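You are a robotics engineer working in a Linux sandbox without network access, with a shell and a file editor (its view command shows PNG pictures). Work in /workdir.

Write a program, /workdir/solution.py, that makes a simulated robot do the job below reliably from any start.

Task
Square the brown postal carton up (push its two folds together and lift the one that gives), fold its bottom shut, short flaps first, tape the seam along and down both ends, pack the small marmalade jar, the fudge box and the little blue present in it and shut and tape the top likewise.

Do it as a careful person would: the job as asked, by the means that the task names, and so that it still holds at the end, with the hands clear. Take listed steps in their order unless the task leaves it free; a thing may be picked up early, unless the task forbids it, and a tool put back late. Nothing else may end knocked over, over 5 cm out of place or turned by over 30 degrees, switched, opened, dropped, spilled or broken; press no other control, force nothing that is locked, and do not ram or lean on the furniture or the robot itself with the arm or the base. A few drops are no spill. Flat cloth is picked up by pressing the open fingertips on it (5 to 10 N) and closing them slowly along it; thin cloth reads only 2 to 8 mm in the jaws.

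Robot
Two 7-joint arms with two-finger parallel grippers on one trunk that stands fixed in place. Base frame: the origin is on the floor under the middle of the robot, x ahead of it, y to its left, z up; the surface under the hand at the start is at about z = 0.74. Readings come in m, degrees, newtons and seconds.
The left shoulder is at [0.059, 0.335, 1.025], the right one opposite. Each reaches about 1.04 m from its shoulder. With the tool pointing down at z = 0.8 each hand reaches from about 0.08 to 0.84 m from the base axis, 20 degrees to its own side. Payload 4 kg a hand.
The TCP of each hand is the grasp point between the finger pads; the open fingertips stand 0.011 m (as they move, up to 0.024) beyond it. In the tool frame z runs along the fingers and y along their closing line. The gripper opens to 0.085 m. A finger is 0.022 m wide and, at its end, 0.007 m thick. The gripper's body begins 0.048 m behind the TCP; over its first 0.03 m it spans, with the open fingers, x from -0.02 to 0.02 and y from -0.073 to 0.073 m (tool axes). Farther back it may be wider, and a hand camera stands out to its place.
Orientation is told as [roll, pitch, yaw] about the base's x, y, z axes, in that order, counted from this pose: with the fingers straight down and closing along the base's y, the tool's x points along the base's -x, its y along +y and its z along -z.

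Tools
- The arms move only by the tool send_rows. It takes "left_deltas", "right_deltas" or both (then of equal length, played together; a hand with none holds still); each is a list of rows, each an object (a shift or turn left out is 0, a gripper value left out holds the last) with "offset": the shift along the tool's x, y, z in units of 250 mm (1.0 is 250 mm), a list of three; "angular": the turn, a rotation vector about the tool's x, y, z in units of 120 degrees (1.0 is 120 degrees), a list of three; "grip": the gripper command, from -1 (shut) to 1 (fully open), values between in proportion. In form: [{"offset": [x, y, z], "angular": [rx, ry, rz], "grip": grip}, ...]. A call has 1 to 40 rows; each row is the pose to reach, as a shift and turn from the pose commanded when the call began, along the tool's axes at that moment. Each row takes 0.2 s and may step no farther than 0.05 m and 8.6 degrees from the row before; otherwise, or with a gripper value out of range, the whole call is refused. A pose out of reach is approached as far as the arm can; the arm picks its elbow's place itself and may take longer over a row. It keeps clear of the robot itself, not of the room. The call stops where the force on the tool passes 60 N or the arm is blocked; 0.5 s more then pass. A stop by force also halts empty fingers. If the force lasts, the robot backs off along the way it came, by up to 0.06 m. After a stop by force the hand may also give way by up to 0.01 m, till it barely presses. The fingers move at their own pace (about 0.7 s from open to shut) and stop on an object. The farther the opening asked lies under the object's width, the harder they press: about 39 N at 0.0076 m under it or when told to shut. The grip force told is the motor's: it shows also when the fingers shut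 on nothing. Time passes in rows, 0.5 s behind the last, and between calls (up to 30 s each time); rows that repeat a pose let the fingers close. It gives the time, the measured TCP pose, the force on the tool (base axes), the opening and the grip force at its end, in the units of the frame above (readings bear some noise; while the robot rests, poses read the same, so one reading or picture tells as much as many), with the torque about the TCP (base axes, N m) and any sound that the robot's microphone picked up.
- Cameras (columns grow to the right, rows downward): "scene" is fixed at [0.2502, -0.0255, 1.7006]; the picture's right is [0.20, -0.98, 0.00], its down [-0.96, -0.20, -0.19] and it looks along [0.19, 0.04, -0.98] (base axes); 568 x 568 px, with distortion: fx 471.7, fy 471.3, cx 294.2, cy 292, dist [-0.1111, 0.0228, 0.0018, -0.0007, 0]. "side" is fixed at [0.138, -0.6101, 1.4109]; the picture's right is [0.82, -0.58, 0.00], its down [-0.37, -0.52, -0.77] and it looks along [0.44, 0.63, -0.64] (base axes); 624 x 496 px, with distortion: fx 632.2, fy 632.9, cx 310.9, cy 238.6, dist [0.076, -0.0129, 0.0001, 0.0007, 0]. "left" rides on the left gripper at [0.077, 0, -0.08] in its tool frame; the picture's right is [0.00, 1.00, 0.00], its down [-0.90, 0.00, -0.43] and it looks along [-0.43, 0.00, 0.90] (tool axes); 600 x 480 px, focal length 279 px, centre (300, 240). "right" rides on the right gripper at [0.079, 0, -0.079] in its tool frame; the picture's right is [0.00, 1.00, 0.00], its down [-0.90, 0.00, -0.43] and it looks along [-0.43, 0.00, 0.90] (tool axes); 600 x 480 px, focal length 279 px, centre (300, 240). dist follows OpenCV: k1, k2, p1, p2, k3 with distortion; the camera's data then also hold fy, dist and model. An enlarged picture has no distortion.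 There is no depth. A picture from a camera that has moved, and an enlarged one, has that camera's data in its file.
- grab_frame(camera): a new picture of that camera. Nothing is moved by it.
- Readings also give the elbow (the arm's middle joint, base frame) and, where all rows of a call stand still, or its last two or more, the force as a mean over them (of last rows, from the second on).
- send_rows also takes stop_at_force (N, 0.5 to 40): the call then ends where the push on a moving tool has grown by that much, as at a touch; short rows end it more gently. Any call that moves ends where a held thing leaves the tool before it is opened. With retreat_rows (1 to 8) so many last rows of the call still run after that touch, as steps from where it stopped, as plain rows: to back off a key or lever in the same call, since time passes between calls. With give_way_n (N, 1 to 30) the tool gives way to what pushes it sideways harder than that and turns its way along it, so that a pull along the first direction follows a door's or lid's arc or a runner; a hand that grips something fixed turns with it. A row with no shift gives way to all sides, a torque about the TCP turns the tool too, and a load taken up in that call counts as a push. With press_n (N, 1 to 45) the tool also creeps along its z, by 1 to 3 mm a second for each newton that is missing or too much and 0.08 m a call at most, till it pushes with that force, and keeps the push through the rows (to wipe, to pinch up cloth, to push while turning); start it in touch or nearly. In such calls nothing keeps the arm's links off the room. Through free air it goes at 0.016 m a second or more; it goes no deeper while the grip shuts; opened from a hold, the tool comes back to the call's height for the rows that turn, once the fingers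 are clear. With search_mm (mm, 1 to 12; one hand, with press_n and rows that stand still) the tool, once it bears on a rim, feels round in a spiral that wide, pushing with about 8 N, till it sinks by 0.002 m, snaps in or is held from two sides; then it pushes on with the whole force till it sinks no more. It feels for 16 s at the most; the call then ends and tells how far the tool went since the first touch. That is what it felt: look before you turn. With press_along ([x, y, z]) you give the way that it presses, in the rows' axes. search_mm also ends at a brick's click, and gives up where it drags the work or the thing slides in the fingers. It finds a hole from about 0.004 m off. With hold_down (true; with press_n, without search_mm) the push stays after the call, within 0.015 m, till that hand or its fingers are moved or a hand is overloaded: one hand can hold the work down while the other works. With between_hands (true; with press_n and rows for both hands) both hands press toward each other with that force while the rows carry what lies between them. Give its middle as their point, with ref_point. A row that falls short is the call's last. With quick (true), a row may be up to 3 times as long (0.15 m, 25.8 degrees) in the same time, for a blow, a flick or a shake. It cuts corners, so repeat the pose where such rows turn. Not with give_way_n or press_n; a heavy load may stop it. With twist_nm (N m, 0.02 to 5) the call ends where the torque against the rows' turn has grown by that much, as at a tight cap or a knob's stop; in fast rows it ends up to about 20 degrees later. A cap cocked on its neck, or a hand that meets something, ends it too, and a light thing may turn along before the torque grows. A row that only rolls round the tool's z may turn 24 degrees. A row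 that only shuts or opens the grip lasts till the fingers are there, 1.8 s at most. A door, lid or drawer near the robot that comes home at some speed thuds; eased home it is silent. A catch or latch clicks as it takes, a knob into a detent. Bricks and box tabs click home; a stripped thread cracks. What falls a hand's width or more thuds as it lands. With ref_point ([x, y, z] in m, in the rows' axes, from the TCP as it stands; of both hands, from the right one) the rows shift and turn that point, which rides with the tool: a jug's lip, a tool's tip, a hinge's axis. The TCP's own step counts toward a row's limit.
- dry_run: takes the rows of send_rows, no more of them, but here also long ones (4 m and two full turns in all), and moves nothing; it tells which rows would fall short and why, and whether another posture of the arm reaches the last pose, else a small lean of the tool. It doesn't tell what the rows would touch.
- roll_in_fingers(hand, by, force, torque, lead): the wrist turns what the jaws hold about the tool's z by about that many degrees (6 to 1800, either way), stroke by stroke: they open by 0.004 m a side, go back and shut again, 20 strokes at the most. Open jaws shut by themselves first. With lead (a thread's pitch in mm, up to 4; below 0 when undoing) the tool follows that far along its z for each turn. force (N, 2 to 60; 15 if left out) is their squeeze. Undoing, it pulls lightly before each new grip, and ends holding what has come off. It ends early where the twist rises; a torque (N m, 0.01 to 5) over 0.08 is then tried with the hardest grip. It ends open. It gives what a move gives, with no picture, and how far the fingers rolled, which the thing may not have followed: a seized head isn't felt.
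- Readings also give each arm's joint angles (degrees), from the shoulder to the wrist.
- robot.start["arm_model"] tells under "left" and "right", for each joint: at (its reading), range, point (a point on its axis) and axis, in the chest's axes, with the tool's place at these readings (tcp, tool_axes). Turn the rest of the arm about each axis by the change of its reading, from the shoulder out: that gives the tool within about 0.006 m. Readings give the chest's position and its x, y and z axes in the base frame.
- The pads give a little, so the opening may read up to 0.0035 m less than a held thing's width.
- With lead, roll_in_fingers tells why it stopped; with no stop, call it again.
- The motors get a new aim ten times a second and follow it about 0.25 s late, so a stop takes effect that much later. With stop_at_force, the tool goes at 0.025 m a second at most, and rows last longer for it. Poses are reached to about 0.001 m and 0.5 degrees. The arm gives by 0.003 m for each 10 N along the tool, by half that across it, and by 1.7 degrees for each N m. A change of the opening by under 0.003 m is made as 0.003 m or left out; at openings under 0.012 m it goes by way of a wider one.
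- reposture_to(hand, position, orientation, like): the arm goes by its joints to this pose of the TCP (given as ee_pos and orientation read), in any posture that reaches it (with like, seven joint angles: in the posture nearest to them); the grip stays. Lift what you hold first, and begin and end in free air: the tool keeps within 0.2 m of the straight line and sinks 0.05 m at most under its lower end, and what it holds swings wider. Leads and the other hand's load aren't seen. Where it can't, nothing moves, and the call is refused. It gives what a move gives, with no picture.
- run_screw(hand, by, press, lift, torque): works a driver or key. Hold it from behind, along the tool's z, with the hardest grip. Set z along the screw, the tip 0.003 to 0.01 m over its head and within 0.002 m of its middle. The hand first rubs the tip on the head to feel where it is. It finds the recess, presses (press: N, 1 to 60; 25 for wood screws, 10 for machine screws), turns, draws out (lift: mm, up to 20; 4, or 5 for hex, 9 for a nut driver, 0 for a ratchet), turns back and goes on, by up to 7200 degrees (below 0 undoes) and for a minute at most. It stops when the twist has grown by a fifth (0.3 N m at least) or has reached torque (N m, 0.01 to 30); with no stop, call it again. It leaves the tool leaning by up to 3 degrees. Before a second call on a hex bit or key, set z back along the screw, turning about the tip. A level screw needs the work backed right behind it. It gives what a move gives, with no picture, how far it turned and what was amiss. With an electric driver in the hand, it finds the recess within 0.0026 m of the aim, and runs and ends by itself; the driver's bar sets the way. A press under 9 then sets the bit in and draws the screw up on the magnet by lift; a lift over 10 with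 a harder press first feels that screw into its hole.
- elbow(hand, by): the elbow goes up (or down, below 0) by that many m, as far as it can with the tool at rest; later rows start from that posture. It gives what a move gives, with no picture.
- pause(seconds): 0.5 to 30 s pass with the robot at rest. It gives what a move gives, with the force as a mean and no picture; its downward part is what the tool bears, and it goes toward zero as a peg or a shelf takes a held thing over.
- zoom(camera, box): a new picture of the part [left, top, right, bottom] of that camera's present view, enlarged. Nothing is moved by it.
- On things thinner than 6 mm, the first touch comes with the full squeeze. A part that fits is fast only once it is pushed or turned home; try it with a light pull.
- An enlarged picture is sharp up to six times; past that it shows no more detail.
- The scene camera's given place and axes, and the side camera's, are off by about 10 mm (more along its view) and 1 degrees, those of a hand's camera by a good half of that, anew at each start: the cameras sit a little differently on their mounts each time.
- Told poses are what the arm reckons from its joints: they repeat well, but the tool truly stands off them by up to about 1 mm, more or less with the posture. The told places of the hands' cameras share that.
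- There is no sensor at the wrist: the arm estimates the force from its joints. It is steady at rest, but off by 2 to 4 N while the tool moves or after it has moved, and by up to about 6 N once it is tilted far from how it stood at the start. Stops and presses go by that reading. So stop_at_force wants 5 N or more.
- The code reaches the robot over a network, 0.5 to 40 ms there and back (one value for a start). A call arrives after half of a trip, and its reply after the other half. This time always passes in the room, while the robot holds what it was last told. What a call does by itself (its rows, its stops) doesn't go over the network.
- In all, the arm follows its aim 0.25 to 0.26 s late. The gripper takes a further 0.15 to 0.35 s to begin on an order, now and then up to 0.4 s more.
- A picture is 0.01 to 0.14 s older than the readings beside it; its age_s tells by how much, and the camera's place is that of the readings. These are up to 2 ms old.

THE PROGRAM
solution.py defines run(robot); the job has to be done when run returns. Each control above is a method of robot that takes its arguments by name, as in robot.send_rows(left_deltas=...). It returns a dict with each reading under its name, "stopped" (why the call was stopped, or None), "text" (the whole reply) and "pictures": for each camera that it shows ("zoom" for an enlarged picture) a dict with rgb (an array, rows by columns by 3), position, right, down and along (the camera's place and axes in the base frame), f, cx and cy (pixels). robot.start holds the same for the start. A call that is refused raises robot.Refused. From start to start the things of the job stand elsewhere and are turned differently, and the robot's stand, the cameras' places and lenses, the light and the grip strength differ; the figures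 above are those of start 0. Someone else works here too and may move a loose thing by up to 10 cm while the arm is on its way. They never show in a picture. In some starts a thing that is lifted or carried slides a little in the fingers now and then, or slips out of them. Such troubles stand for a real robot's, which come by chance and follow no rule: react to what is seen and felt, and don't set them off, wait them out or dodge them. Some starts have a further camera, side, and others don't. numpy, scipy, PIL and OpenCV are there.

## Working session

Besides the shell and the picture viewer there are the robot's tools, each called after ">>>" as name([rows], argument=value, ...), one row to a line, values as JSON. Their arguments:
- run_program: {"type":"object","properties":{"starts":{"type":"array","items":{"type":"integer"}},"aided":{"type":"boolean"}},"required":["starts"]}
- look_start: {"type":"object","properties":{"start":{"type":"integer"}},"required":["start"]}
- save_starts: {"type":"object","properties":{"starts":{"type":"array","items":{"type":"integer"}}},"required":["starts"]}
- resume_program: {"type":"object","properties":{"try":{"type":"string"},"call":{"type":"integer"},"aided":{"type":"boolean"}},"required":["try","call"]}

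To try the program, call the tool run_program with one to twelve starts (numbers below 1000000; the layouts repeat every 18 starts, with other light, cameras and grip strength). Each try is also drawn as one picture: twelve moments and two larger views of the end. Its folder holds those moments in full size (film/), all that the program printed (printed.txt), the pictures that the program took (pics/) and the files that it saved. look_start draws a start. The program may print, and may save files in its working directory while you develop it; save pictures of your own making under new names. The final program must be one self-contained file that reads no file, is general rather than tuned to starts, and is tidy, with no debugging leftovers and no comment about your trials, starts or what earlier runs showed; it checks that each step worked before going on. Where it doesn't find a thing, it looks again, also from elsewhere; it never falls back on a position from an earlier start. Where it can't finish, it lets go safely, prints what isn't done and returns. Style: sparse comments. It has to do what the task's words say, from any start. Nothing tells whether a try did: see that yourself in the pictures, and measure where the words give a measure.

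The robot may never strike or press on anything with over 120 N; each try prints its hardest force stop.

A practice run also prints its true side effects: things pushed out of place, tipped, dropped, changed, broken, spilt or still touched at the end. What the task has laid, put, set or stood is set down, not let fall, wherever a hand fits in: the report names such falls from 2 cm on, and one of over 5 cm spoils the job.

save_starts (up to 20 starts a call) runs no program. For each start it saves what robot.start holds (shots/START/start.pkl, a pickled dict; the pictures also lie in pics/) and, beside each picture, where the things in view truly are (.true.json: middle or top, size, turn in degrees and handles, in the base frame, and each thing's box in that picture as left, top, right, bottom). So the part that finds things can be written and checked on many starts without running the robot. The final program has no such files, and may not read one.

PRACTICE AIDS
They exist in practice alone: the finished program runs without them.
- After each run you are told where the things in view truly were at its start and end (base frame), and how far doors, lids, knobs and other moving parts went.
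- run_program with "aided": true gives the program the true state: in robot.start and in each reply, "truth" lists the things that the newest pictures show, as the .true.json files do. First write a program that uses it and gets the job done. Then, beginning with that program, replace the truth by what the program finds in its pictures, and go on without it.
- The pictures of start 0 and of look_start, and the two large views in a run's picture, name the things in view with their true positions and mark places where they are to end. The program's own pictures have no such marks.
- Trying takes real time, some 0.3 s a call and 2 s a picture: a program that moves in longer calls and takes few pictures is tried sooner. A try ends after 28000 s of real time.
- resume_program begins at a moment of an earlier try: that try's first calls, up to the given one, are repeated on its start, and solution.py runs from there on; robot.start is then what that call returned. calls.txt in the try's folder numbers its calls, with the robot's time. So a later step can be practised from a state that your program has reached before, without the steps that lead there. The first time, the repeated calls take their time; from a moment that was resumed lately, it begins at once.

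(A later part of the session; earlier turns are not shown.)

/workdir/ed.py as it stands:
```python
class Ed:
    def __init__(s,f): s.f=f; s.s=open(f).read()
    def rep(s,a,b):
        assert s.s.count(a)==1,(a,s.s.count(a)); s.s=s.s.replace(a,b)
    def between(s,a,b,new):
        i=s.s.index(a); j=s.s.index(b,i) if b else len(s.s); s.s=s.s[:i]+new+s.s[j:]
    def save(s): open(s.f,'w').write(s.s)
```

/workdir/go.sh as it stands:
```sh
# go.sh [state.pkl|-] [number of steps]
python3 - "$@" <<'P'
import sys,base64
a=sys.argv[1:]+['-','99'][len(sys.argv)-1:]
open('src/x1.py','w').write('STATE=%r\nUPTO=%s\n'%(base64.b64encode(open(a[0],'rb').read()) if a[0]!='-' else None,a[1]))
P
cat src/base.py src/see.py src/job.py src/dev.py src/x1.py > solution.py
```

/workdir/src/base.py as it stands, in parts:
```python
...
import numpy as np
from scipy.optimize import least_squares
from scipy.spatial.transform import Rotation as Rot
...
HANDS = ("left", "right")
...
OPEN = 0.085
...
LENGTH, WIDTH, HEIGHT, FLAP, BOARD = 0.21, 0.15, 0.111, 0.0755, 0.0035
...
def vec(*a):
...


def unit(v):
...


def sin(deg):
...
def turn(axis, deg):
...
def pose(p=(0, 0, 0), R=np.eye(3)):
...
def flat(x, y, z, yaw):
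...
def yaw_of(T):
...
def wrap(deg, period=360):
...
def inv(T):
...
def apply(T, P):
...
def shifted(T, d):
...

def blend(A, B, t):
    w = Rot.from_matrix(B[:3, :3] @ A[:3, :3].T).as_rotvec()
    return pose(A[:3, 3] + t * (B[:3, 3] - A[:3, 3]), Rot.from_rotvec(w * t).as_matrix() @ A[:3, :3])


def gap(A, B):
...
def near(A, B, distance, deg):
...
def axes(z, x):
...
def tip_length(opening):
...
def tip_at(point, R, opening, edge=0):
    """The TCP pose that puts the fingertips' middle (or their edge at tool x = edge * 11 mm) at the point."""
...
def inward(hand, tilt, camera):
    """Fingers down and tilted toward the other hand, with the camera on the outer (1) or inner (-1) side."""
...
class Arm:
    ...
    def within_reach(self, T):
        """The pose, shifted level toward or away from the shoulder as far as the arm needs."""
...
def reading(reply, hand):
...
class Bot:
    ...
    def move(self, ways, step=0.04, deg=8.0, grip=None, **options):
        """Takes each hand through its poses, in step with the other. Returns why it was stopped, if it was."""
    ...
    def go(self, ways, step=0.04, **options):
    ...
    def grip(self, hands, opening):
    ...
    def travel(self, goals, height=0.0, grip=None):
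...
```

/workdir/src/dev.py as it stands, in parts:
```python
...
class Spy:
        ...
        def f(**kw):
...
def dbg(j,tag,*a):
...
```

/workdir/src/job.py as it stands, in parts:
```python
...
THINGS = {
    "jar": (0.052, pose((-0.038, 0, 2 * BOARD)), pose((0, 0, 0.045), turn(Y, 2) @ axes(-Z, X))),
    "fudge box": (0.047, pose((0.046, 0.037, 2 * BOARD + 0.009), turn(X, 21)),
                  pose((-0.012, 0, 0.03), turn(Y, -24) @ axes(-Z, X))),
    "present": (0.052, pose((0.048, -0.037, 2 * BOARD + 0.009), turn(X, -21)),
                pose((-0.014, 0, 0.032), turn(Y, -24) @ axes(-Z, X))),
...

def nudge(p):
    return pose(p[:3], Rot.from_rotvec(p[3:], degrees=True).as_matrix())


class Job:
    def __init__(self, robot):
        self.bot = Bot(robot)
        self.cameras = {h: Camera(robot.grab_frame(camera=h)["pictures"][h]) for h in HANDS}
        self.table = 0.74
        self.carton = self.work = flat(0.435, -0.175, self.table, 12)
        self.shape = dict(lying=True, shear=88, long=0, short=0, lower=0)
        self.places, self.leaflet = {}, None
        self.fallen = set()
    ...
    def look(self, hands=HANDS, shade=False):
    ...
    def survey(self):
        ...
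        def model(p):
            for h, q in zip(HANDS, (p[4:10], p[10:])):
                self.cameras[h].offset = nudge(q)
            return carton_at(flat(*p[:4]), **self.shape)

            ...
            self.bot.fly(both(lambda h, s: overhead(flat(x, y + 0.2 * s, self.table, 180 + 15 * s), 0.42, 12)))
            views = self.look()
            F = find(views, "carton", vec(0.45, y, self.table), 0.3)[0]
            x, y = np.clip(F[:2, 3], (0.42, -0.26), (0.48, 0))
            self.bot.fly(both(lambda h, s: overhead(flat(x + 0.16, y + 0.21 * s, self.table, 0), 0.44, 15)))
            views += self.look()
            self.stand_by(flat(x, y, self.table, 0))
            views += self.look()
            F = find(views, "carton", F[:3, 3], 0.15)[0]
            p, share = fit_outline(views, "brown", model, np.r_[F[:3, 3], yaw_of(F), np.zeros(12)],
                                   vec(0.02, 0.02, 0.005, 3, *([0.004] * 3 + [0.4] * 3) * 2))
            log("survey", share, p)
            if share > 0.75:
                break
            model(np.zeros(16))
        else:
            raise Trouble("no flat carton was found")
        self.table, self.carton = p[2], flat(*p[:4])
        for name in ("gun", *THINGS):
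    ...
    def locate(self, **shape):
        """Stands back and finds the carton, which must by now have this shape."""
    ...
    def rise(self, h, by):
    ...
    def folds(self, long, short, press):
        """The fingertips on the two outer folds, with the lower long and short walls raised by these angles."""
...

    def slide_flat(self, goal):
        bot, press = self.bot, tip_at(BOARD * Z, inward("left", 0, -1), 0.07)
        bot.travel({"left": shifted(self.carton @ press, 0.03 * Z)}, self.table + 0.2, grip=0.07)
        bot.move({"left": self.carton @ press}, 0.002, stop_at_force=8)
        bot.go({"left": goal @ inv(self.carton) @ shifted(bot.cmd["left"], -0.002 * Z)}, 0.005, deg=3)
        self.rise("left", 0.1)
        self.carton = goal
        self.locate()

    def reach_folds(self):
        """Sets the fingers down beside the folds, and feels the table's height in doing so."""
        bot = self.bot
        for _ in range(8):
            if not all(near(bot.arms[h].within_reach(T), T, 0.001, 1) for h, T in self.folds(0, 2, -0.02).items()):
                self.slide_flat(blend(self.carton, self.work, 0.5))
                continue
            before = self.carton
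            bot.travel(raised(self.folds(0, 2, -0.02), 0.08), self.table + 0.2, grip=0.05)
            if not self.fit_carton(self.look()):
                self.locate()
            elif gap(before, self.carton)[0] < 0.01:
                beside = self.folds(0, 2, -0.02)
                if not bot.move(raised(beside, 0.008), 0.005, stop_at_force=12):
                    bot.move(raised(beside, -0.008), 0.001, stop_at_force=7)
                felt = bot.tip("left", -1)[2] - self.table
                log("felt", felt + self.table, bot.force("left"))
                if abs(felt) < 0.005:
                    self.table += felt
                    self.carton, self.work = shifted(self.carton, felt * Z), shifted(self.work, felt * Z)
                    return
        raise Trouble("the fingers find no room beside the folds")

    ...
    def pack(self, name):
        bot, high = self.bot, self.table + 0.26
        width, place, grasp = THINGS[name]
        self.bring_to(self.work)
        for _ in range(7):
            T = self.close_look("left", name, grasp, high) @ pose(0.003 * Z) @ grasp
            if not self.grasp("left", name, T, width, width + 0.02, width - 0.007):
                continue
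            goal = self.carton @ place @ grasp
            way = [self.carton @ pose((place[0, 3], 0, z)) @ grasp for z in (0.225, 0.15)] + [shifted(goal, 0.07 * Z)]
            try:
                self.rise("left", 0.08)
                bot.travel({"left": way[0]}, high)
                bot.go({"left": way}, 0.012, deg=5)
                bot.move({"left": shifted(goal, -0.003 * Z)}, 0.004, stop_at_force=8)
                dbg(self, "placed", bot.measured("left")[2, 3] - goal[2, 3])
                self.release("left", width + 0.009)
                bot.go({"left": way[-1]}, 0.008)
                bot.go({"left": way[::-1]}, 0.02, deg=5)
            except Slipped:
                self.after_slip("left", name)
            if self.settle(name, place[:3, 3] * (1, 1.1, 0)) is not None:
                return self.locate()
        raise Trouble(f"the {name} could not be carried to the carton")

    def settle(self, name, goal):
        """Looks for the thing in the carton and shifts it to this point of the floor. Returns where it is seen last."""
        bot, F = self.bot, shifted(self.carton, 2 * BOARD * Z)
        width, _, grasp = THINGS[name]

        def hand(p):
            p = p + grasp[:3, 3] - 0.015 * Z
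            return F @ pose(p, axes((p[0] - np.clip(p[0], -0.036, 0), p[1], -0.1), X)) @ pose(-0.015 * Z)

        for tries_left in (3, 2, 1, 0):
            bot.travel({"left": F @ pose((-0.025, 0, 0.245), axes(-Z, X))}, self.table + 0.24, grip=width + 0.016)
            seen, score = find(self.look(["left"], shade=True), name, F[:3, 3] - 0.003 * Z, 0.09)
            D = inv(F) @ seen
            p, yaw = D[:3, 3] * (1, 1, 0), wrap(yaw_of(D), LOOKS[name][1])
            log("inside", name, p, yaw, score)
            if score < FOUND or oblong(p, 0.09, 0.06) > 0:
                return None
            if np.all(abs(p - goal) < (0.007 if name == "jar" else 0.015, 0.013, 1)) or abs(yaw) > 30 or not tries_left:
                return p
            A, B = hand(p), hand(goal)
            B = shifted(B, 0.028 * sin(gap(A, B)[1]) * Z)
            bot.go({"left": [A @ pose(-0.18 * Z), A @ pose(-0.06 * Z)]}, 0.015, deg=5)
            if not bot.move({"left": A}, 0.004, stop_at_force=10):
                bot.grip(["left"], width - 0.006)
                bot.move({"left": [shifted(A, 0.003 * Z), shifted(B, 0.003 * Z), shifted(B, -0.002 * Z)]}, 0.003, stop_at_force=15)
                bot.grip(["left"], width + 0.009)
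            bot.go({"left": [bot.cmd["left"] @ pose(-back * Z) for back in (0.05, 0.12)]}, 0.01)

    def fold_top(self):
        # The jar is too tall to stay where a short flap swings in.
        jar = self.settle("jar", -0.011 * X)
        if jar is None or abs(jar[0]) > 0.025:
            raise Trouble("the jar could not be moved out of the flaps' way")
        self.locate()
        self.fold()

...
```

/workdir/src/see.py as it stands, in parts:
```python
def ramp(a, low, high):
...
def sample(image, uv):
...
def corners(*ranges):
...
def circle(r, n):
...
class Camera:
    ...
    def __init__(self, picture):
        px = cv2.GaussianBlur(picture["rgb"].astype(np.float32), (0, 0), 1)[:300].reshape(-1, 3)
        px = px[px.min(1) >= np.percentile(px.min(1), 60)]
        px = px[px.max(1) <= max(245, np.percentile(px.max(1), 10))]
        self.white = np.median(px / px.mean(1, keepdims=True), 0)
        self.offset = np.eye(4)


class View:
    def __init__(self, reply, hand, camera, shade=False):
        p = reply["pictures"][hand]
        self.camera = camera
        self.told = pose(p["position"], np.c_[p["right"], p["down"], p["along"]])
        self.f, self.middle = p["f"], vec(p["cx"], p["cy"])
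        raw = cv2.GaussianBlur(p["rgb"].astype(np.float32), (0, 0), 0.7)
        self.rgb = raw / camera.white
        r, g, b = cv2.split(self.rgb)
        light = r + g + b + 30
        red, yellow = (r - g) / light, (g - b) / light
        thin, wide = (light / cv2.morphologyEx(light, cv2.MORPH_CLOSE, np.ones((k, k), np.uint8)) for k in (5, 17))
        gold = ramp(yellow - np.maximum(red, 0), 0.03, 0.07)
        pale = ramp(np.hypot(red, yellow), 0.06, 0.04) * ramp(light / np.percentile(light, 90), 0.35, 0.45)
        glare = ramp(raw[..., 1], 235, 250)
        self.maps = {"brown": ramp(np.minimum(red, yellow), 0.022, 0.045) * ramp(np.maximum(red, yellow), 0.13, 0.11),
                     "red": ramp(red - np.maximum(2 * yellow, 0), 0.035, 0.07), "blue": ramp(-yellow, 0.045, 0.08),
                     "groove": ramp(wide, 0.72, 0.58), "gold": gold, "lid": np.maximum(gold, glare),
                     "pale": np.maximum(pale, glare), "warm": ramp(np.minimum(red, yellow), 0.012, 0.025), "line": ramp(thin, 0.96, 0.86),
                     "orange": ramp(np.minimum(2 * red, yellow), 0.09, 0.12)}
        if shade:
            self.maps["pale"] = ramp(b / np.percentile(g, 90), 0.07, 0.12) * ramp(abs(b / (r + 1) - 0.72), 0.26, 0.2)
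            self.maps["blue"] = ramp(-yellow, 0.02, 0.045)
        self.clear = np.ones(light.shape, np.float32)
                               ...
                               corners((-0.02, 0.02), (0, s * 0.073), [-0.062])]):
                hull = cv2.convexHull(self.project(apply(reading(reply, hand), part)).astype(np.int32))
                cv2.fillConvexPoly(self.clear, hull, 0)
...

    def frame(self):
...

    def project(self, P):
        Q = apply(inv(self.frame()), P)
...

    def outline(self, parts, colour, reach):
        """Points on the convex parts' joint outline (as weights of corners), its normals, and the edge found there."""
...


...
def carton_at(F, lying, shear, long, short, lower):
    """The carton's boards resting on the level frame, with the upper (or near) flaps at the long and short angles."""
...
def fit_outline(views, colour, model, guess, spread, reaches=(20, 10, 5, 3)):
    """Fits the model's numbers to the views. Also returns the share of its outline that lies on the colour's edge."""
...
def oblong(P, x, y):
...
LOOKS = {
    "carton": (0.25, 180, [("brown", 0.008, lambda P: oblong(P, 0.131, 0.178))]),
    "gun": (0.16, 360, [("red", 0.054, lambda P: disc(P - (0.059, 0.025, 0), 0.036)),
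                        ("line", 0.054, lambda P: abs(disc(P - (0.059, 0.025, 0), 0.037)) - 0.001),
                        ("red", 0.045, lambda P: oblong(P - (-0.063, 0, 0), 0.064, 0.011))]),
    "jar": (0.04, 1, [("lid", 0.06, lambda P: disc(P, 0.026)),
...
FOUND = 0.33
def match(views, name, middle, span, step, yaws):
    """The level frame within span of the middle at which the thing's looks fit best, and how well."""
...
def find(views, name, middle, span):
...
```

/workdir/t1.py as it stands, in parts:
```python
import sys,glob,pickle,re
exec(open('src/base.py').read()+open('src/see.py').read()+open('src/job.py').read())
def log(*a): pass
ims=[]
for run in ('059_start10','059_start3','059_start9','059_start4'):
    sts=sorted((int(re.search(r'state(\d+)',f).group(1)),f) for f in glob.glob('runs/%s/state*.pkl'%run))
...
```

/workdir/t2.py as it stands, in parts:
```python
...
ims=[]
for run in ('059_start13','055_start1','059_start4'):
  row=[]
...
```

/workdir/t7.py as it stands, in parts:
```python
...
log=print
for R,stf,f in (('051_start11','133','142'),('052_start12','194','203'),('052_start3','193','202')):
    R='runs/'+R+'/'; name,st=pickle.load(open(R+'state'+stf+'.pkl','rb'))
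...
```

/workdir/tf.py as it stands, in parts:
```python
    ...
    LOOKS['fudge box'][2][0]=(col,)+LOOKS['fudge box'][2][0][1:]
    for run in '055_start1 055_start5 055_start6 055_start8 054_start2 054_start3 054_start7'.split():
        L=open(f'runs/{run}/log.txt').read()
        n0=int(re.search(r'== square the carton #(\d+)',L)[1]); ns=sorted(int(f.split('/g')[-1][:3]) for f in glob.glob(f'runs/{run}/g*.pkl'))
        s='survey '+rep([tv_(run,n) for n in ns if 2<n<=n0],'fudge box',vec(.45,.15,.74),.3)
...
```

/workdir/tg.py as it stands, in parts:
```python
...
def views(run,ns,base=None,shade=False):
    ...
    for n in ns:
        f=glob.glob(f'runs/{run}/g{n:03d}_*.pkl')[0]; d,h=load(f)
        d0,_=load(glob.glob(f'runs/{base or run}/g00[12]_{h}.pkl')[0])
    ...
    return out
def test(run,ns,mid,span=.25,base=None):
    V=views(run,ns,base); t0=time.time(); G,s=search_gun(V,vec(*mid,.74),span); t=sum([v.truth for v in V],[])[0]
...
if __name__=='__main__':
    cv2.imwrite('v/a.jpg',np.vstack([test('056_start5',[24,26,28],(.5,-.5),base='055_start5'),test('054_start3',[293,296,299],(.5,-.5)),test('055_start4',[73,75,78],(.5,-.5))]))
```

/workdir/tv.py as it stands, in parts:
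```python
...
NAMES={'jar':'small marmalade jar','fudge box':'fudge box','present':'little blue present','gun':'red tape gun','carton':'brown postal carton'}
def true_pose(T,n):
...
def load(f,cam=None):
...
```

View /workdir/v/a.jpg

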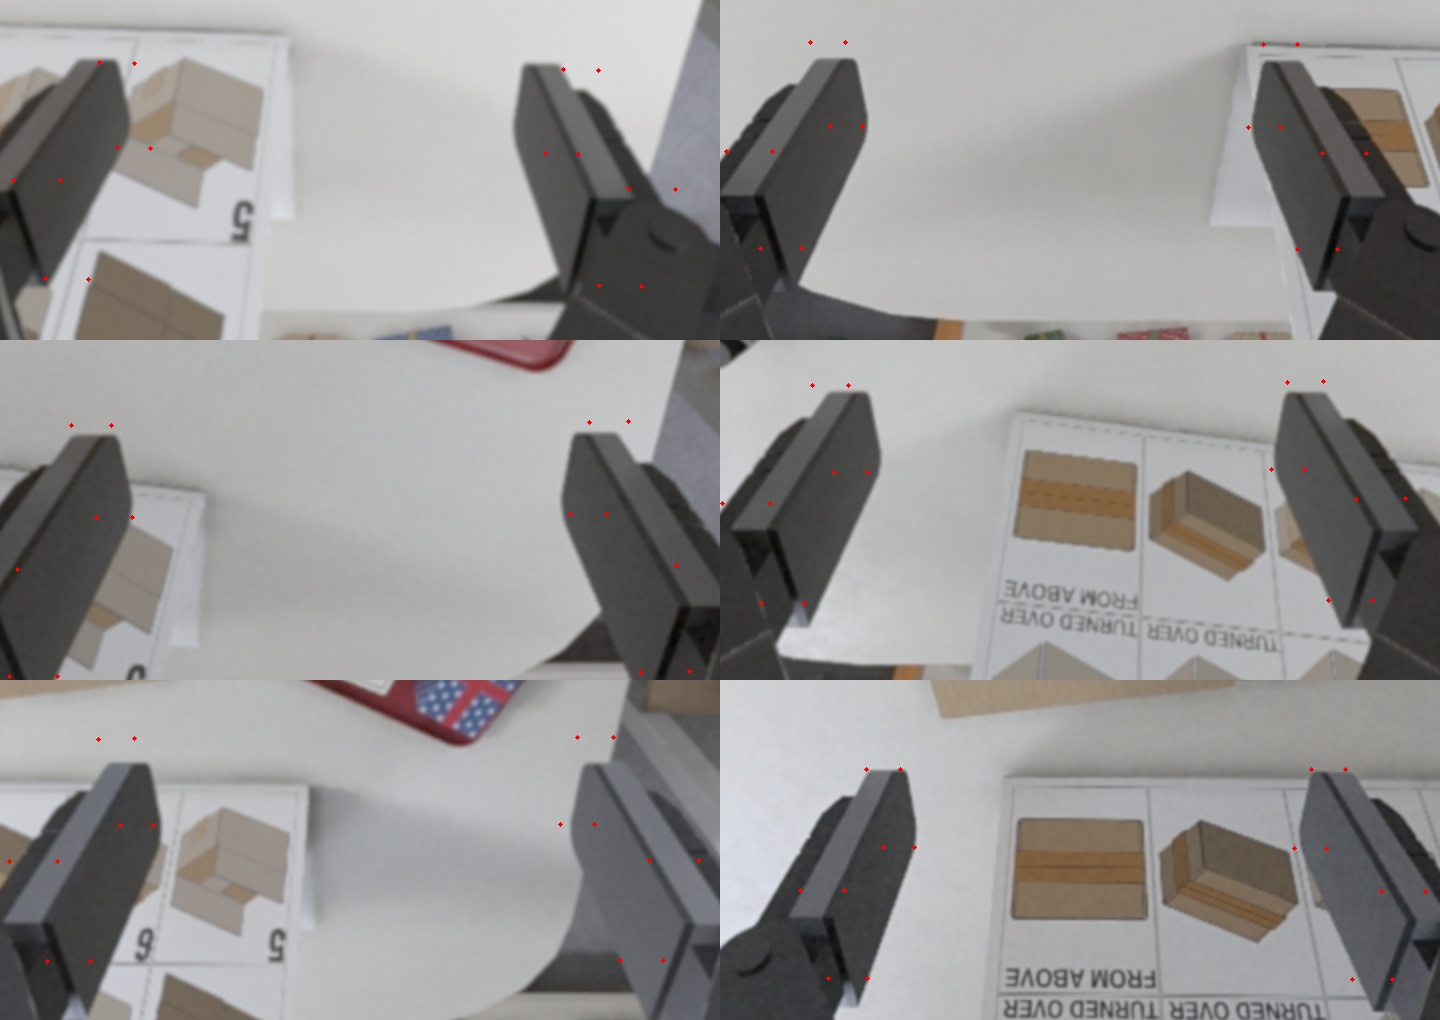

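```bash
cd /workdir && cp src/see.py src/see_v4.py && cp src/job.py src/job_v4.py && python3 - <<'P'
from ed import Ed
e=Ed('src/see.py')
e.rep("""        self.offset = np.eye(4)

""","""        self.offset = self.rough = self.pivot = np.eye(4)

    def fit_fingers(self, views):
        \"\"\"Finds the offset that puts the open fingertips' edges where they are seen against the table.\"\"\"
        w, end, v = OPEN / 2, tip_length(OPEN), views[0]
        edges = np.r_[corners([0.011], w + np.linspace(0.002, 0.005, 6), [end]), corners(np.linspace(-0.007, 0.007, 6), [w], [end]),
                      corners([-0.011], [w], end - np.linspace(0.004, 0.02, 6))]
        edges = apply(v.hand, [edges, edges * (1, -1, 1)])
        bright = ramp(np.max([v.light for v in views], 0), 0.5, 0.7)
        x = np.zeros(6)

        def costs(x, image):
            self.offset = self.rough = nudge(x * np.repeat((0.006, 0.6), 3))
            return np.r_[5 * (map_coordinates(image, v.project(edges).reshape(-1, 2).T[::-1], order=1) - 0.5), x]

        for blur in (12, 6, 3, 1.5):
            x = least_squares(costs, x, args=[cv2.GaussianBlur(bright.astype(float), (0, 0), blur)], loss="soft_l1").x
        self.pivot = pose(apply(inv(v.frame()) @ v.hand, end * Z))

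    def adjust(self, p):
        self.offset = self.rough @ self.pivot @ nudge(p) @ inv(self.pivot)

""")
e.rep("""        self.camera = camera
""","""        self.camera, self.hand = camera, reading(reply, hand)
""")
e.rep("""        red, yellow = (r - g) / light, (g - b) / light
""","""        self.light = light / np.percentile(light, 90)
        red, yellow = (r - g) / light, (g - b) / light
""")
e.rep("ramp(light / np.percentile(light, 90), 0.35, 0.45)","ramp(self.light, 0.35, 0.45)")
e.rep("apply(reading(reply, hand), part)","apply(self.hand, part)")
e.between('        self.maps = {"brown"','        if shade:','''        self.maps = {"brown": ramp(np.minimum(red, yellow), 0.022, 0.045) * ramp(np.maximum(red, yellow), 0.13, 0.11),
                     "red": ramp(red - np.maximum(2 * yellow, 0), 0.035, 0.07), "blue": ramp(-yellow, 0.045, 0.08),
                     "orange": ramp(np.minimum(2 * red, yellow), 0.09, 0.12),
                     "warm": ramp(np.minimum(red, yellow), 0.012, 0.025),
                     "gold": gold, "lid": np.maximum(gold, glare), "pale": np.maximum(pale, glare),
                     "line": ramp(thin, 0.96, 0.86), "groove": ramp(wide, 0.72, 0.58)}
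''')
e.save()
e=Ed('src/base.py')
e.rep("from scipy.optimize","from scipy.ndimage import map_coordinates\nfrom scipy.optimize")
e.rep("def blend(","""def nudge(p):
    return pose(p[:3], Rot.from_rotvec(p[3:], degrees=True).as_matrix())


def blend(""")
e.save()
e=Ed('src/job.py')
e.between("def nudge(p)","class Job","")
e.rep("self.cameras[h].offset = nudge(q)","self.cameras[h].adjust(q)")
e.rep("""            F = find(views, "carton", F[:3, 3], 0.15)[0]
""","""            for k, h in enumerate(HANDS):
                self.cameras[h].fit_fingers(views[k::2])
            F = find(views, "carton", F[:3, 3], 0.15)[0]
""")
e.rep("[0.004] * 3 + [0.4] * 3","[0.0003] * 3 + [0.4] * 3")
e.save()
P
cat > t3.py <<'P'
import re
exec(open('tg.py').read().split("def test")[0])
def log(*a): pass
SP=float(sys.argv[1]) if len(sys.argv)>1 else .0003
E={'old':[],'new':[]}; ims=[]; offs=[]
for run in sys.argv[2:] or ['052_start12','054_start2','054_start7','055_start1','055_start5','055_start6','055_start8','059_start3','059_start4','059_start9','059_start10','059_start13']:
    L=open(f'runs/{run}/log.txt').read(); m=re.search(r'survey (\S+) (\[.*\])',L); p0=np.array(eval(m.group(2))); n1=int(re.search(r'square the carton #(\d+)',L).group(1))
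    ns=[n for n in range(3,n1+1) if glob.glob(f'runs/{run}/g{n:03d}_*.pkl')][-6:]
    V=views(run,ns); cams={'left':V[0].camera,'right':V[1].camera}
    for k,v in enumerate(V): v.camera=cams[HANDS[k%2]]
    for k,h in enumerate(HANDS):
        cams[h].fit_fingers(V[k::2]); offs.append(cams[h].rough[:3,3]*1000)
        b=np.max([v.light for v in V[k::2]],0); im=cv2.cvtColor((b.clip(0,1)*255).astype(np.uint8),cv2.COLOR_GRAY2BGR); w=OPEN/2
        for s in (1,-1):
            for u in V[k].project(apply(V[k].hand,corners((-.011,.011),(s*w,s*(w+.007)),(tip_length(2*w),tip_length(2*w)-.02)))): cv2.circle(im,tuple((u).round().astype(int).tolist()),1,(0,0,255),-1)
        ims.append(im[275:405,130:470])
    def model(p):
        for h,q in zip(HANDS,(p[4:10],p[10:])): cams[h].adjust(q)
        return carton_at(flat(*p[:4]),True,88,0,0,0)
    p,share=fit_outline(V,'brown',model,np.r_[p0[:2],.74,p0[3],np.zeros(12)],vec(.02,.02,.005,3,*([SP]*3+[.4]*3)*2))
    s='%s %.2f/%.2f z%.4f d%s'%(run,float(m.group(1)),share,p[2],(p[[4,5,6,10,11,12]]*1000).round(1))
    for n,name,x,y in re.findall(r'#(\d+) spot (jar|fudge box|present|gun) \[(\S+), (\S+)\]',L):
        v=views(run,[int(n)])[0]; d,h=load(glob.glob(f'runs/{run}/g{int(n):03d}_*.pkl')[0])
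        T={t['name']:t for t in d['truth']}
        if NAMES[name] not in T: continue
        F=true_pose(T,name); low=v.hand[2,3]<.82
        for k in('old','new'):
            if k=='new': v.camera=cams[h]
            S,sc=match([v],name,F[:3,3],.02,.001,yaw_of(F)+vec(-3,0,3))
            if sc>.4: E[k].append((list(LOOKS).index(name)*2+low,*((S[:3,3]-F[:3,3])@turn(Z,yaw_of(v.hand)))[:2]*1000))
    print(s)
for k in E:
    A=np.array(E[k]); print(k,*[(int(c),A[A[:,0]==c,1:].mean(0).round(1).tolist(),A[A[:,0]==c,1:].std(0).round(1).tolist()) for c in np.unique(A[:,0])],'max',abs(A[:,1:]).max(0).round(1))
print(np.mean(offs,0).round(1),np.std(offs,0).round(1))
cv2.imwrite('v/a.jpg',np.vstack([np.hstack(ims[i:i+4]) for i in range(0,len(ims)//4*4,4)]))
P
time python3 t3.py
```

```text
052_start12 1.00/0.99 z0.7408 d[-0.5  0.4  0.1  0.2  0.1  1.6]
054_start2 0.95/0.89 z0.7406 d[0.5 0.3 0.8 0.3 0.  1.2]
054_start7 1.00/1.00 z0.7405 d[-0.4  0.3  0.3  0.5 -0.1  1. ]
055_start1 0.92/0.83 z0.7409 d[0.4 0.5 1.2 0.3 0.2 0.9]
055_start5 1.00/0.99 z0.7408 d[-0.2  0.1  0.5  0.5  0.2  1. ]
055_start6 0.91/0.83 z0.7405 d[-0.1  0.5  0.4  0.3  0.5  0.6]
055_start8 0.95/0.96 z0.7414 d[0.2 0.4 0.4 0.2 0.3 0.6]
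059_start3 0.95/0.99 z0.7405 d[ 0.3  0.5  0.5  0.5 -0.3  1. ]
059_start4 0.99/0.99 z0.7410 d[ 0.7  0.9  0.6  0.3 -0.   0.6]
059_start9 0.96/0.95 z0.7401 d[ 0.1  0.3  0.7  0.8 -0.1  1.2]
059_start10 0.93/0.93 z0.7408 d[ 0.1  0.7  0.7  0.2 -0.1  0.2]
059_start13 0.93/0.94 z0.7420 d[-0.1 -0.   0.1 -0.   0.4  0.8]
old (2, [-0.1, -0.8], [0.8, 1.1]) (3, [1.5, -1.7], [1.3, 1.1]) (4, [-0.4, 1.4], [1.0, 2.9]) (5, [2.6, 1.3], [2.2, 3.0]) (6, [-0.4, 1.9], [1.4, 2.2]) (7, [0.8, 2.1], [1.7, 2.6]) (8, [-0.4, 1.3], [1.4, 2.0]) (9, [0.0, 1.5], [1.8, 2.5]) max [8.1 8.6]
new (2, [1.7, 0.5], [1.2, 0.9]) (3, [3.2, -0.6], [1.2, 1.0]) (4, [1.3, -0.0], [1.6, 1.9]) (5, [4.2, -0.0], [2.9, 1.8]) (6, [1.3, 0.6], [1.1, 1.5]) (7, [2.4, 0.6], [1.3, 1.7]) (8, [1.4, 0.2], [1.0, 1.2]) (9, [2.4, 0.0], [1.2, 1.3]) max [9.1 4.1]
[ 1.1 -2.1 -2.2] [3.6 2.6 7.1]
real	0m38.346s
user	0m45.061s
sys	0m1.083s
```

View /workdir/v/a.jpg

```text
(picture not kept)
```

```bash
cd /workdir && python3 - <<'P'
from ed import Ed
e=Ed('src/see.py')
e.between("    def fit_fingers","class View",'''    def fit_fingers(self, views):
        """Finds the shift that puts the edges of the open fingertips where they are seen."""
        def edges(out):
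            x, y, z = 0.011 + out, OPEN / 2 - out, end + out
            P = np.r_[corners([x], y + np.linspace(0.002, 0.005, 6), [z]), corners(np.linspace(-0.007, 0.007, 6), [y], [z]),
                      corners([-x], [y], z - np.linspace(0.004, 0.02, 6))]
            return apply(inv(v.told) @ v.hand, np.r_[P, P * (1, -1, 1)])

        v, end, best = views[0], tip_length(OPEN) + DZ, np.zeros(3)
        image = np.mean([np.log(v.light) for v in views], 0)
        for step in (0.001, 0.0002):
            shifts = best + step * vec(1, 1, 2) * corners(*[range(-15, 16)] * 3)
            outer, inner = (sample(image, v.pixels(edges(out) - shifts[:, None])) for out in (0.0005, -0.0005))
            best = shifts[(outer - inner).mean(1).argmax()]
        self.tips, self.shift = apply(inv(v.told) @ v.hand, end * Z), best
        self.adjust(np.zeros(6))

    def adjust(self, p):
        self.offset = pose(self.tips) @ nudge(p) @ pose(self.shift - self.tips)


''')
e.rep("self.offset = self.rough = self.pivot = np.eye(4)","self.offset, self.tips, self.shift = np.eye(4), np.zeros(3), np.zeros(3)")
e.between("    def project(self, P)","    def outline",'''    def pixels(self, Q):
        return self.f * Q[..., :2] / np.maximum(Q[..., 2:], 0.01) + self.middle

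    def project(self, P):
        return self.pixels(apply(inv(self.frame()), P))

''')
e.save()
e=Ed('t3.py'); e.rep("cams[h].rough[:3,3]","cams[h].shift"); e.rep("SP=float(sys.argv[1]) if len(sys.argv)>1 else .0003","SP,DZ=eval(sys.argv[1])"); e.rep("    print(s)","    print(s[4:].replace('start',''),end='|')"); e.rep("for k in E:","print()\nfor k in ['new']:"); e.save()
P
python3 t3.py .0003,0 & python3 t3.py .0003,-.0015 > /tmp/o2; wait; tail -2 /tmp/o2
```

```text
12 1.00/0.99 z0.7406 d[-0.6 -0.1  0.1  0.2 -0.3  1.1]|2 0.95/0.88 z0.7407 d[ 0.6  0.5  0.8  0.3 -0.3  0.9]|7 1.00/1.00 z0.7402 d[-0.5 -0.1  0.1  0.5 -0.4  0.6]|1 0.92/0.74 z0.7416 d[ 0.4 -0.1  0.9  0.2  0.1 -0.1]|5 1.00/0.99 z0.7401 d[-0.1  0.   0.2  0.5 -0.2  0.6]|6 0.91/0.85 z0.7395 d[-0.4 -0.   0.1  0.3  0.2 -0. ]|8 0.95/0.96 z0.7411 d[-0.2 -0.4  0.4  0.3  0.2  0.5]|3 0.95/0.63 z0.7400 d[-0.5  0.4 -0.1  0.6 -0.6  1.3]|4 0.99/0.69 z0.7407 d[-0.6  0.1 -0.9  0.4 -0.4  0.5]|9 0.96/0.94 z0.7399 d[ 0.1  0.4  0.5  0.7 -0.5  0.9]|10 0.93/0.95 z0.7404 d[-0.1  0.4  0.3  0.4 -0.4  0.2]|13 0.93/0.93 z0.7414 d[-0.1 -0.2  0.2  0.1  0.2  0.6]|
new (2, [-0.0, 0.5], [0.9, 0.9]) (3, [0.4, -0.5], [1.0, 1.0]) (4, [0.9, 0.2], [5.2, 2.6]) (5, [1.7, 0.7], [3.7, 4.1]) (6, [0.8, 0.9], [5.3, 2.7]) (7, [1.7, 0.1], [3.6, 1.9]) (8, [0.5, 0.9], [5.2, 2.4]) (9, [0.8, -0.3], [1.8, 1.9]) max [14.9 11.7]
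[ 1.2 -0.8  1. ] [ 4.8  4.7 10.5]
new (2, [-0.2, 0.8], [1.0, 0.9]) (3, [-0.8, 0.1], [1.0, 1.4]) (4, [1.2, -0.5], [4.6, 2.9]) (5, [0.0, -1.0], [4.4, 2.5]) (6, [1.3, 0.2], [3.6, 2.3]) (7, [1.1, 0.0], [3.8, 2.1]) (8, [2.2, -0.4], [4.0, 2.0]) (9, [0.7, -1.2], [2.0, 2.5]) max [12.3  6.3]
[ 1.9 -0.9 -2.4] [4.2 4.7 9.5]
```

```bash
cd /workdir && sed -i 's/b=np.max(\[v.light for v in V\[k::2\]\],0)/b=np.exp(np.mean([np.log(v.light) for v in V[k::2]],0))/; s/^print(np.mean(offs/print(np.round(offs).astype(int).tolist(),np.mean(offs/' t3.py && python3 t3.py .0003,0 055_start1 059_start3 059_start4 054_start2 | tail -1
```

```text
[[8, -9, -8], [1, 4, -2], [1, -15, 28], [-5, 4, 0], [-9, 7, 26], [-6, -4, -5], [-4, -3, 4], [5, 0, -20]] [-0.9 -2.1  3. ] [ 5.5  6.9 15.3]
```

View /workdir/v/a.jpg

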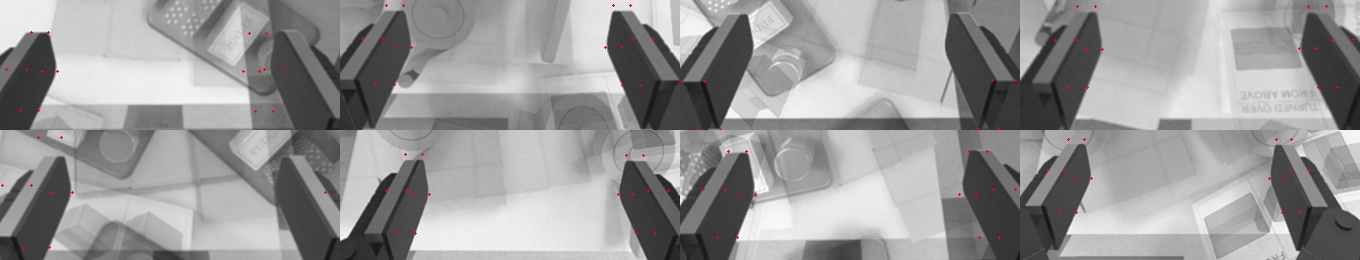

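```bash
cd /workdir && cat > t2.py <<'P'
exec(open('tg.py').read().split("def test")[0])
DZ=0; ims=[]
for run,k in (('059_start13',0),('055_start5',0),('055_start5',1),('054_start7',1)):
    ns=[int(f[-1][1:4]) for f in [g.split('/') for g in sorted(glob.glob(f'runs/{run}/g0*_{HANDS[k]}.pkl'))]][1:4]
    V=views(run,ns); c=V[0].camera; c.fit_fingers(V); v=V[0]
    P=corners(np.arange(-.0175,.0175,.0001),[OPEN/2],np.arange(.018,-.03,-.0001)).reshape(350,-1,3).transpose(1,0,2)
    im=sample(np.exp(np.mean([np.log(v.light) for v in V],0)),v.project(apply(v.hand,P))); im=cv2.cvtColor((im.clip(0,1)**.7*255).astype(np.uint8),cv2.COLOR_GRAY2BGR)
    cv2.rectangle(im,(65,int((.018-tip_length(OPEN))*1e4)),(285,445),(0,0,255)); ims.append(im); print(c.shift)
cv2.imwrite('v/a.jpg',np.hstack(ims)[:300])
P
python3 t2.py
```

```text
[ 0.0074  0.0032 -0.0048]
[ 0.0024 -0.0016 -0.0012]
[ 0.0016 -0.0032 -0.008 ]
[ 0.0038  0.003  -0.0024]
```

View /workdir/v/a.jpg

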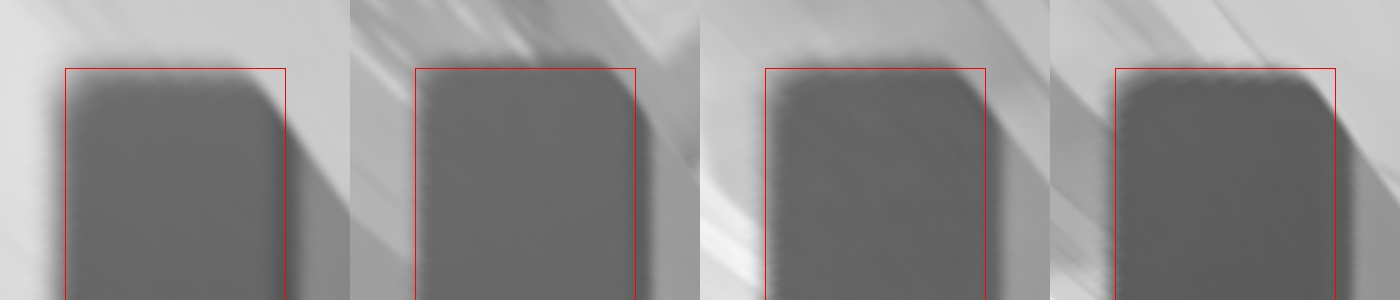

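```bash
cd /workdir && python3 - <<'P'
from ed import Ed
e=Ed('src/see.py')
e.rep("""            P = np.r_[corners([x], y + np.linspace(0.002, 0.005, 6), [z]), corners(np.linspace(-0.007, 0.007, 6), [y], [z]),
                      corners([-x], [y], z - np.linspace(0.004, 0.02, 6))]
""","""            P = np.r_[corners([x - 0.0015], OPEN / 2 + np.linspace(0.002, 0.005, 6), [z - 0.002]),
                      corners(np.linspace(-0.007, 0.005, 6), [y], [z]), corners([-x], [y], end - np.linspace(0.004, 0.02, 6))]
""")
e.rep("""        image = np.mean([np.log(v.light) for v in views], 0)
        for step in (0.001, 0.0002):
""","""        image = np.max([v.maps["not black"] for v in views], 0)
        for step, band in ((0.001, 0.0012), (0.0002, 0.0004)):
""")
e.rep("(0.0005, -0.0005)","(band, -band)")
e.rep(""""line": ramp(thin""",""""not black": ramp(self.light + 6 * np.maximum(red, 0), 0.35, 0.75),
                     "line": ramp(thin""")
e.save()
P
sed -i "s/b=np.exp(np.mean(\[np.log(v.light) for v in V\[k::2\]\],0))/b=np.max([v.maps['not black'] for v in V[k::2]],0)/; s/^print(np.round(offs).astype(int).tolist(),/print(/" t3.py; python3 t3.py .0003,0
```

```text
12 1.00/1.00 z0.7403 d[-0.5 -0.1 -0.2  0.1 -0.3  0.8]|2 0.95/0.90 z0.7404 d[ 0.5  0.3  0.6  0.3 -0.3  0.6]|7 1.00/0.98 z0.7398 d[-0.5 -0.1 -0.   0.4 -0.3 -0.1]|1 0.92/0.92 z0.7400 d[ 0.1  0.2  0.6  0.7 -0.2  1.2]|5 1.00/1.00 z0.7395 d[-0.1 -0.   0.3  0.4 -0.1 -0.4]|6 0.91/0.87 z0.7393 d[-0.4 -0.   0.2  0.2  0.1 -0.4]|8 0.95/0.95 z0.7408 d[-0.1 -0.4  0.4  0.3  0.2  0.4]|3 0.95/0.96 z0.7401 d[ 0.1  0.2 -0.1  0.5 -0.3  0.8]|4 0.99/0.99 z0.7403 d[ 0.6  0.6 -0.2  0.6 -0.5  0.2]|9 0.96/0.96 z0.7393 d[-0.   0.2  0.3  0.6 -0.4  0.5]|10 0.93/0.94 z0.7402 d[-0.1  0.4  0.3  0.3 -0.3  0.1]|13 0.93/0.93 z0.7410 d[-0.1 -0.2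  0.2  0.1  0.2  0.6]|
new (2, [-0.2, 0.1], [0.9, 1.2]) (3, [0.7, -0.8], [1.0, 1.1]) (4, [-0.4, 0.0], [1.4, 1.8]) (5, [2.3, 0.1], [2.5, 1.7]) (6, [-0.2, 0.8], [1.3, 1.7]) (7, [0.6, 0.8], [1.3, 1.6]) (8, [-0.1, 0.3], [1.1, 1.3]) (9, [0.5, 0.3], [1.3, 1.4]) max [6.2 3.6]
[ 1.2 -0.   0.1] [4.1 2.6 7. ]
```

View /workdir/v/a.jpg

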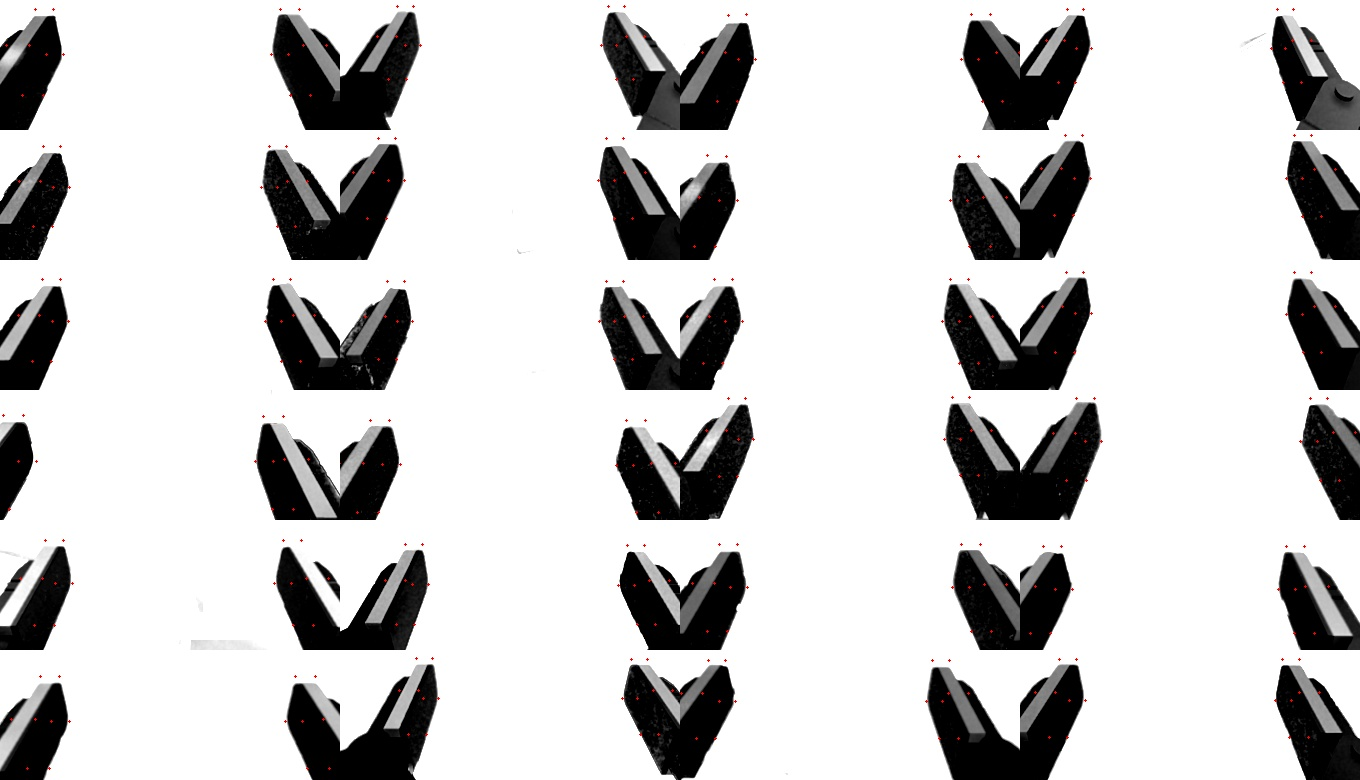

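```bash
cd /workdir && python3 - <<'P'
from ed import Ed
e=Ed('src/see.py'); e.rep(" + DZ",""); e.save()
e=Ed('src/job.py')
e.between("    def slide_flat","    def reach_folds",'''    def slide_flat(self, shift):
        bot, press = self.bot, self.carton @ tip_at(BOARD * Z, inward("left", 0, -1), 0.07)
        bot.travel({"left": shifted(press, 0.03 * Z)}, self.table + 0.2, grip=0.07)
        bot.move({"left": press}, 0.002, stop_at_force=8)
        bot.go({"left": shifted(bot.cmd["left"], shift - 0.002 * Z)}, 0.004)
        dbg(self, "slid flat", shift)
        self.rise("left", 0.1)
        self.carton = shifted(self.carton, shift)
        self.locate()

''')
e.between("            if not all(near(bot.arms[h].within_reach(T), T, 0.001, 1)","                continue",'''            lack = sum((bot.arms[h].within_reach(T) - T)[:3, 3] for h, T in self.folds(0, 2, -0.02).items())
            if np.linalg.norm(lack) > 0.001:
                self.slide_flat(lack + 0.005 * unit(lack))
''')
e.between("    def settle","    def fold_top",'''    def settle(self, name, goal, leeway):
        """Looks for the thing in the carton and shifts it to this point of the floor. Returns where it is seen last."""
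        bot = self.bot
        width, _, grasp = THINGS[name]

        def hand(p, lift=0.0):
            p = p + grasp[:3, 3] - 0.015 * Z
            return F @ pose(p + lift * Z, axes((p[0] - np.clip(p[0], -0.036, 0), p[1], -0.1), X)) @ pose(-0.015 * Z)

        for tries_left in (3, 2, 1, 0):
            F = shifted(self.carton, 2 * BOARD * Z)
            bot.travel({"left": F @ pose((-0.025, 0, 0.245), axes(-Z, X))}, self.table + 0.24, grip=width + 0.016)
            seen, score = find(self.look(["left"], shade=True), name, F[:3, 3] - 0.003 * Z, 0.09)
            D = inv(F) @ seen
            p, yaw = D[:3, 3] * (1, 1, 0), wrap(yaw_of(D), LOOKS[name][1])
            log("inside", name, p, yaw, score)
            if score < FOUND or oblong(p, 0.09, 0.06) > 0:
                return None
            if oblong(p - goal, *leeway) < 0 or abs(yaw) > 30 or not tries_left:
                return p
            if not (bot.move({"left": [hand(p * X, 0.215), hand(p * X, 0.14), hand(p, 0.07)]}, 0.015, deg=5, stop_at_force=10)
                    or bot.move({"left": hand(p)}, 0.004, stop_at_force=10)):
                lift = 0.028 * sin(gap(hand(p), hand(goal))[1])
                bot.grip(["left"], width - 0.006)
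                bot.move({"left": [hand(p, 0.003), hand(goal, lift + 0.003), hand(goal, lift - 0.002)]}, 0.003, stop_at_force=15)
                bot.grip(["left"], width + 0.009)
                p = goal
            bot.go({"left": shifted(bot.cmd["left"], 0.07 * Z)}, 0.008)
            bot.go({"left": [T for T in (hand(p * X, 0.14), hand(p * X, 0.215), hand(p * X, 0.3))
                             if T[2, 3] > bot.cmd["left"][2, 3]][:2]}, 0.02, deg=5)
            self.locate()

''')
e.rep('place[:3, 3] * (1, 1.1, 0)) is not None','place[:3, 3] * (1, 1, 0), (0.009 if name == "jar" else 0.022, 0.02)) is not None')
e.rep('self.settle("jar", -0.011 * X)','self.settle("jar", -0.011 * X, (0.007, 0.02))')
e.save()
P
sh go.sh runs/059_start0/state12.pkl 1
```

```text
(no output)
```

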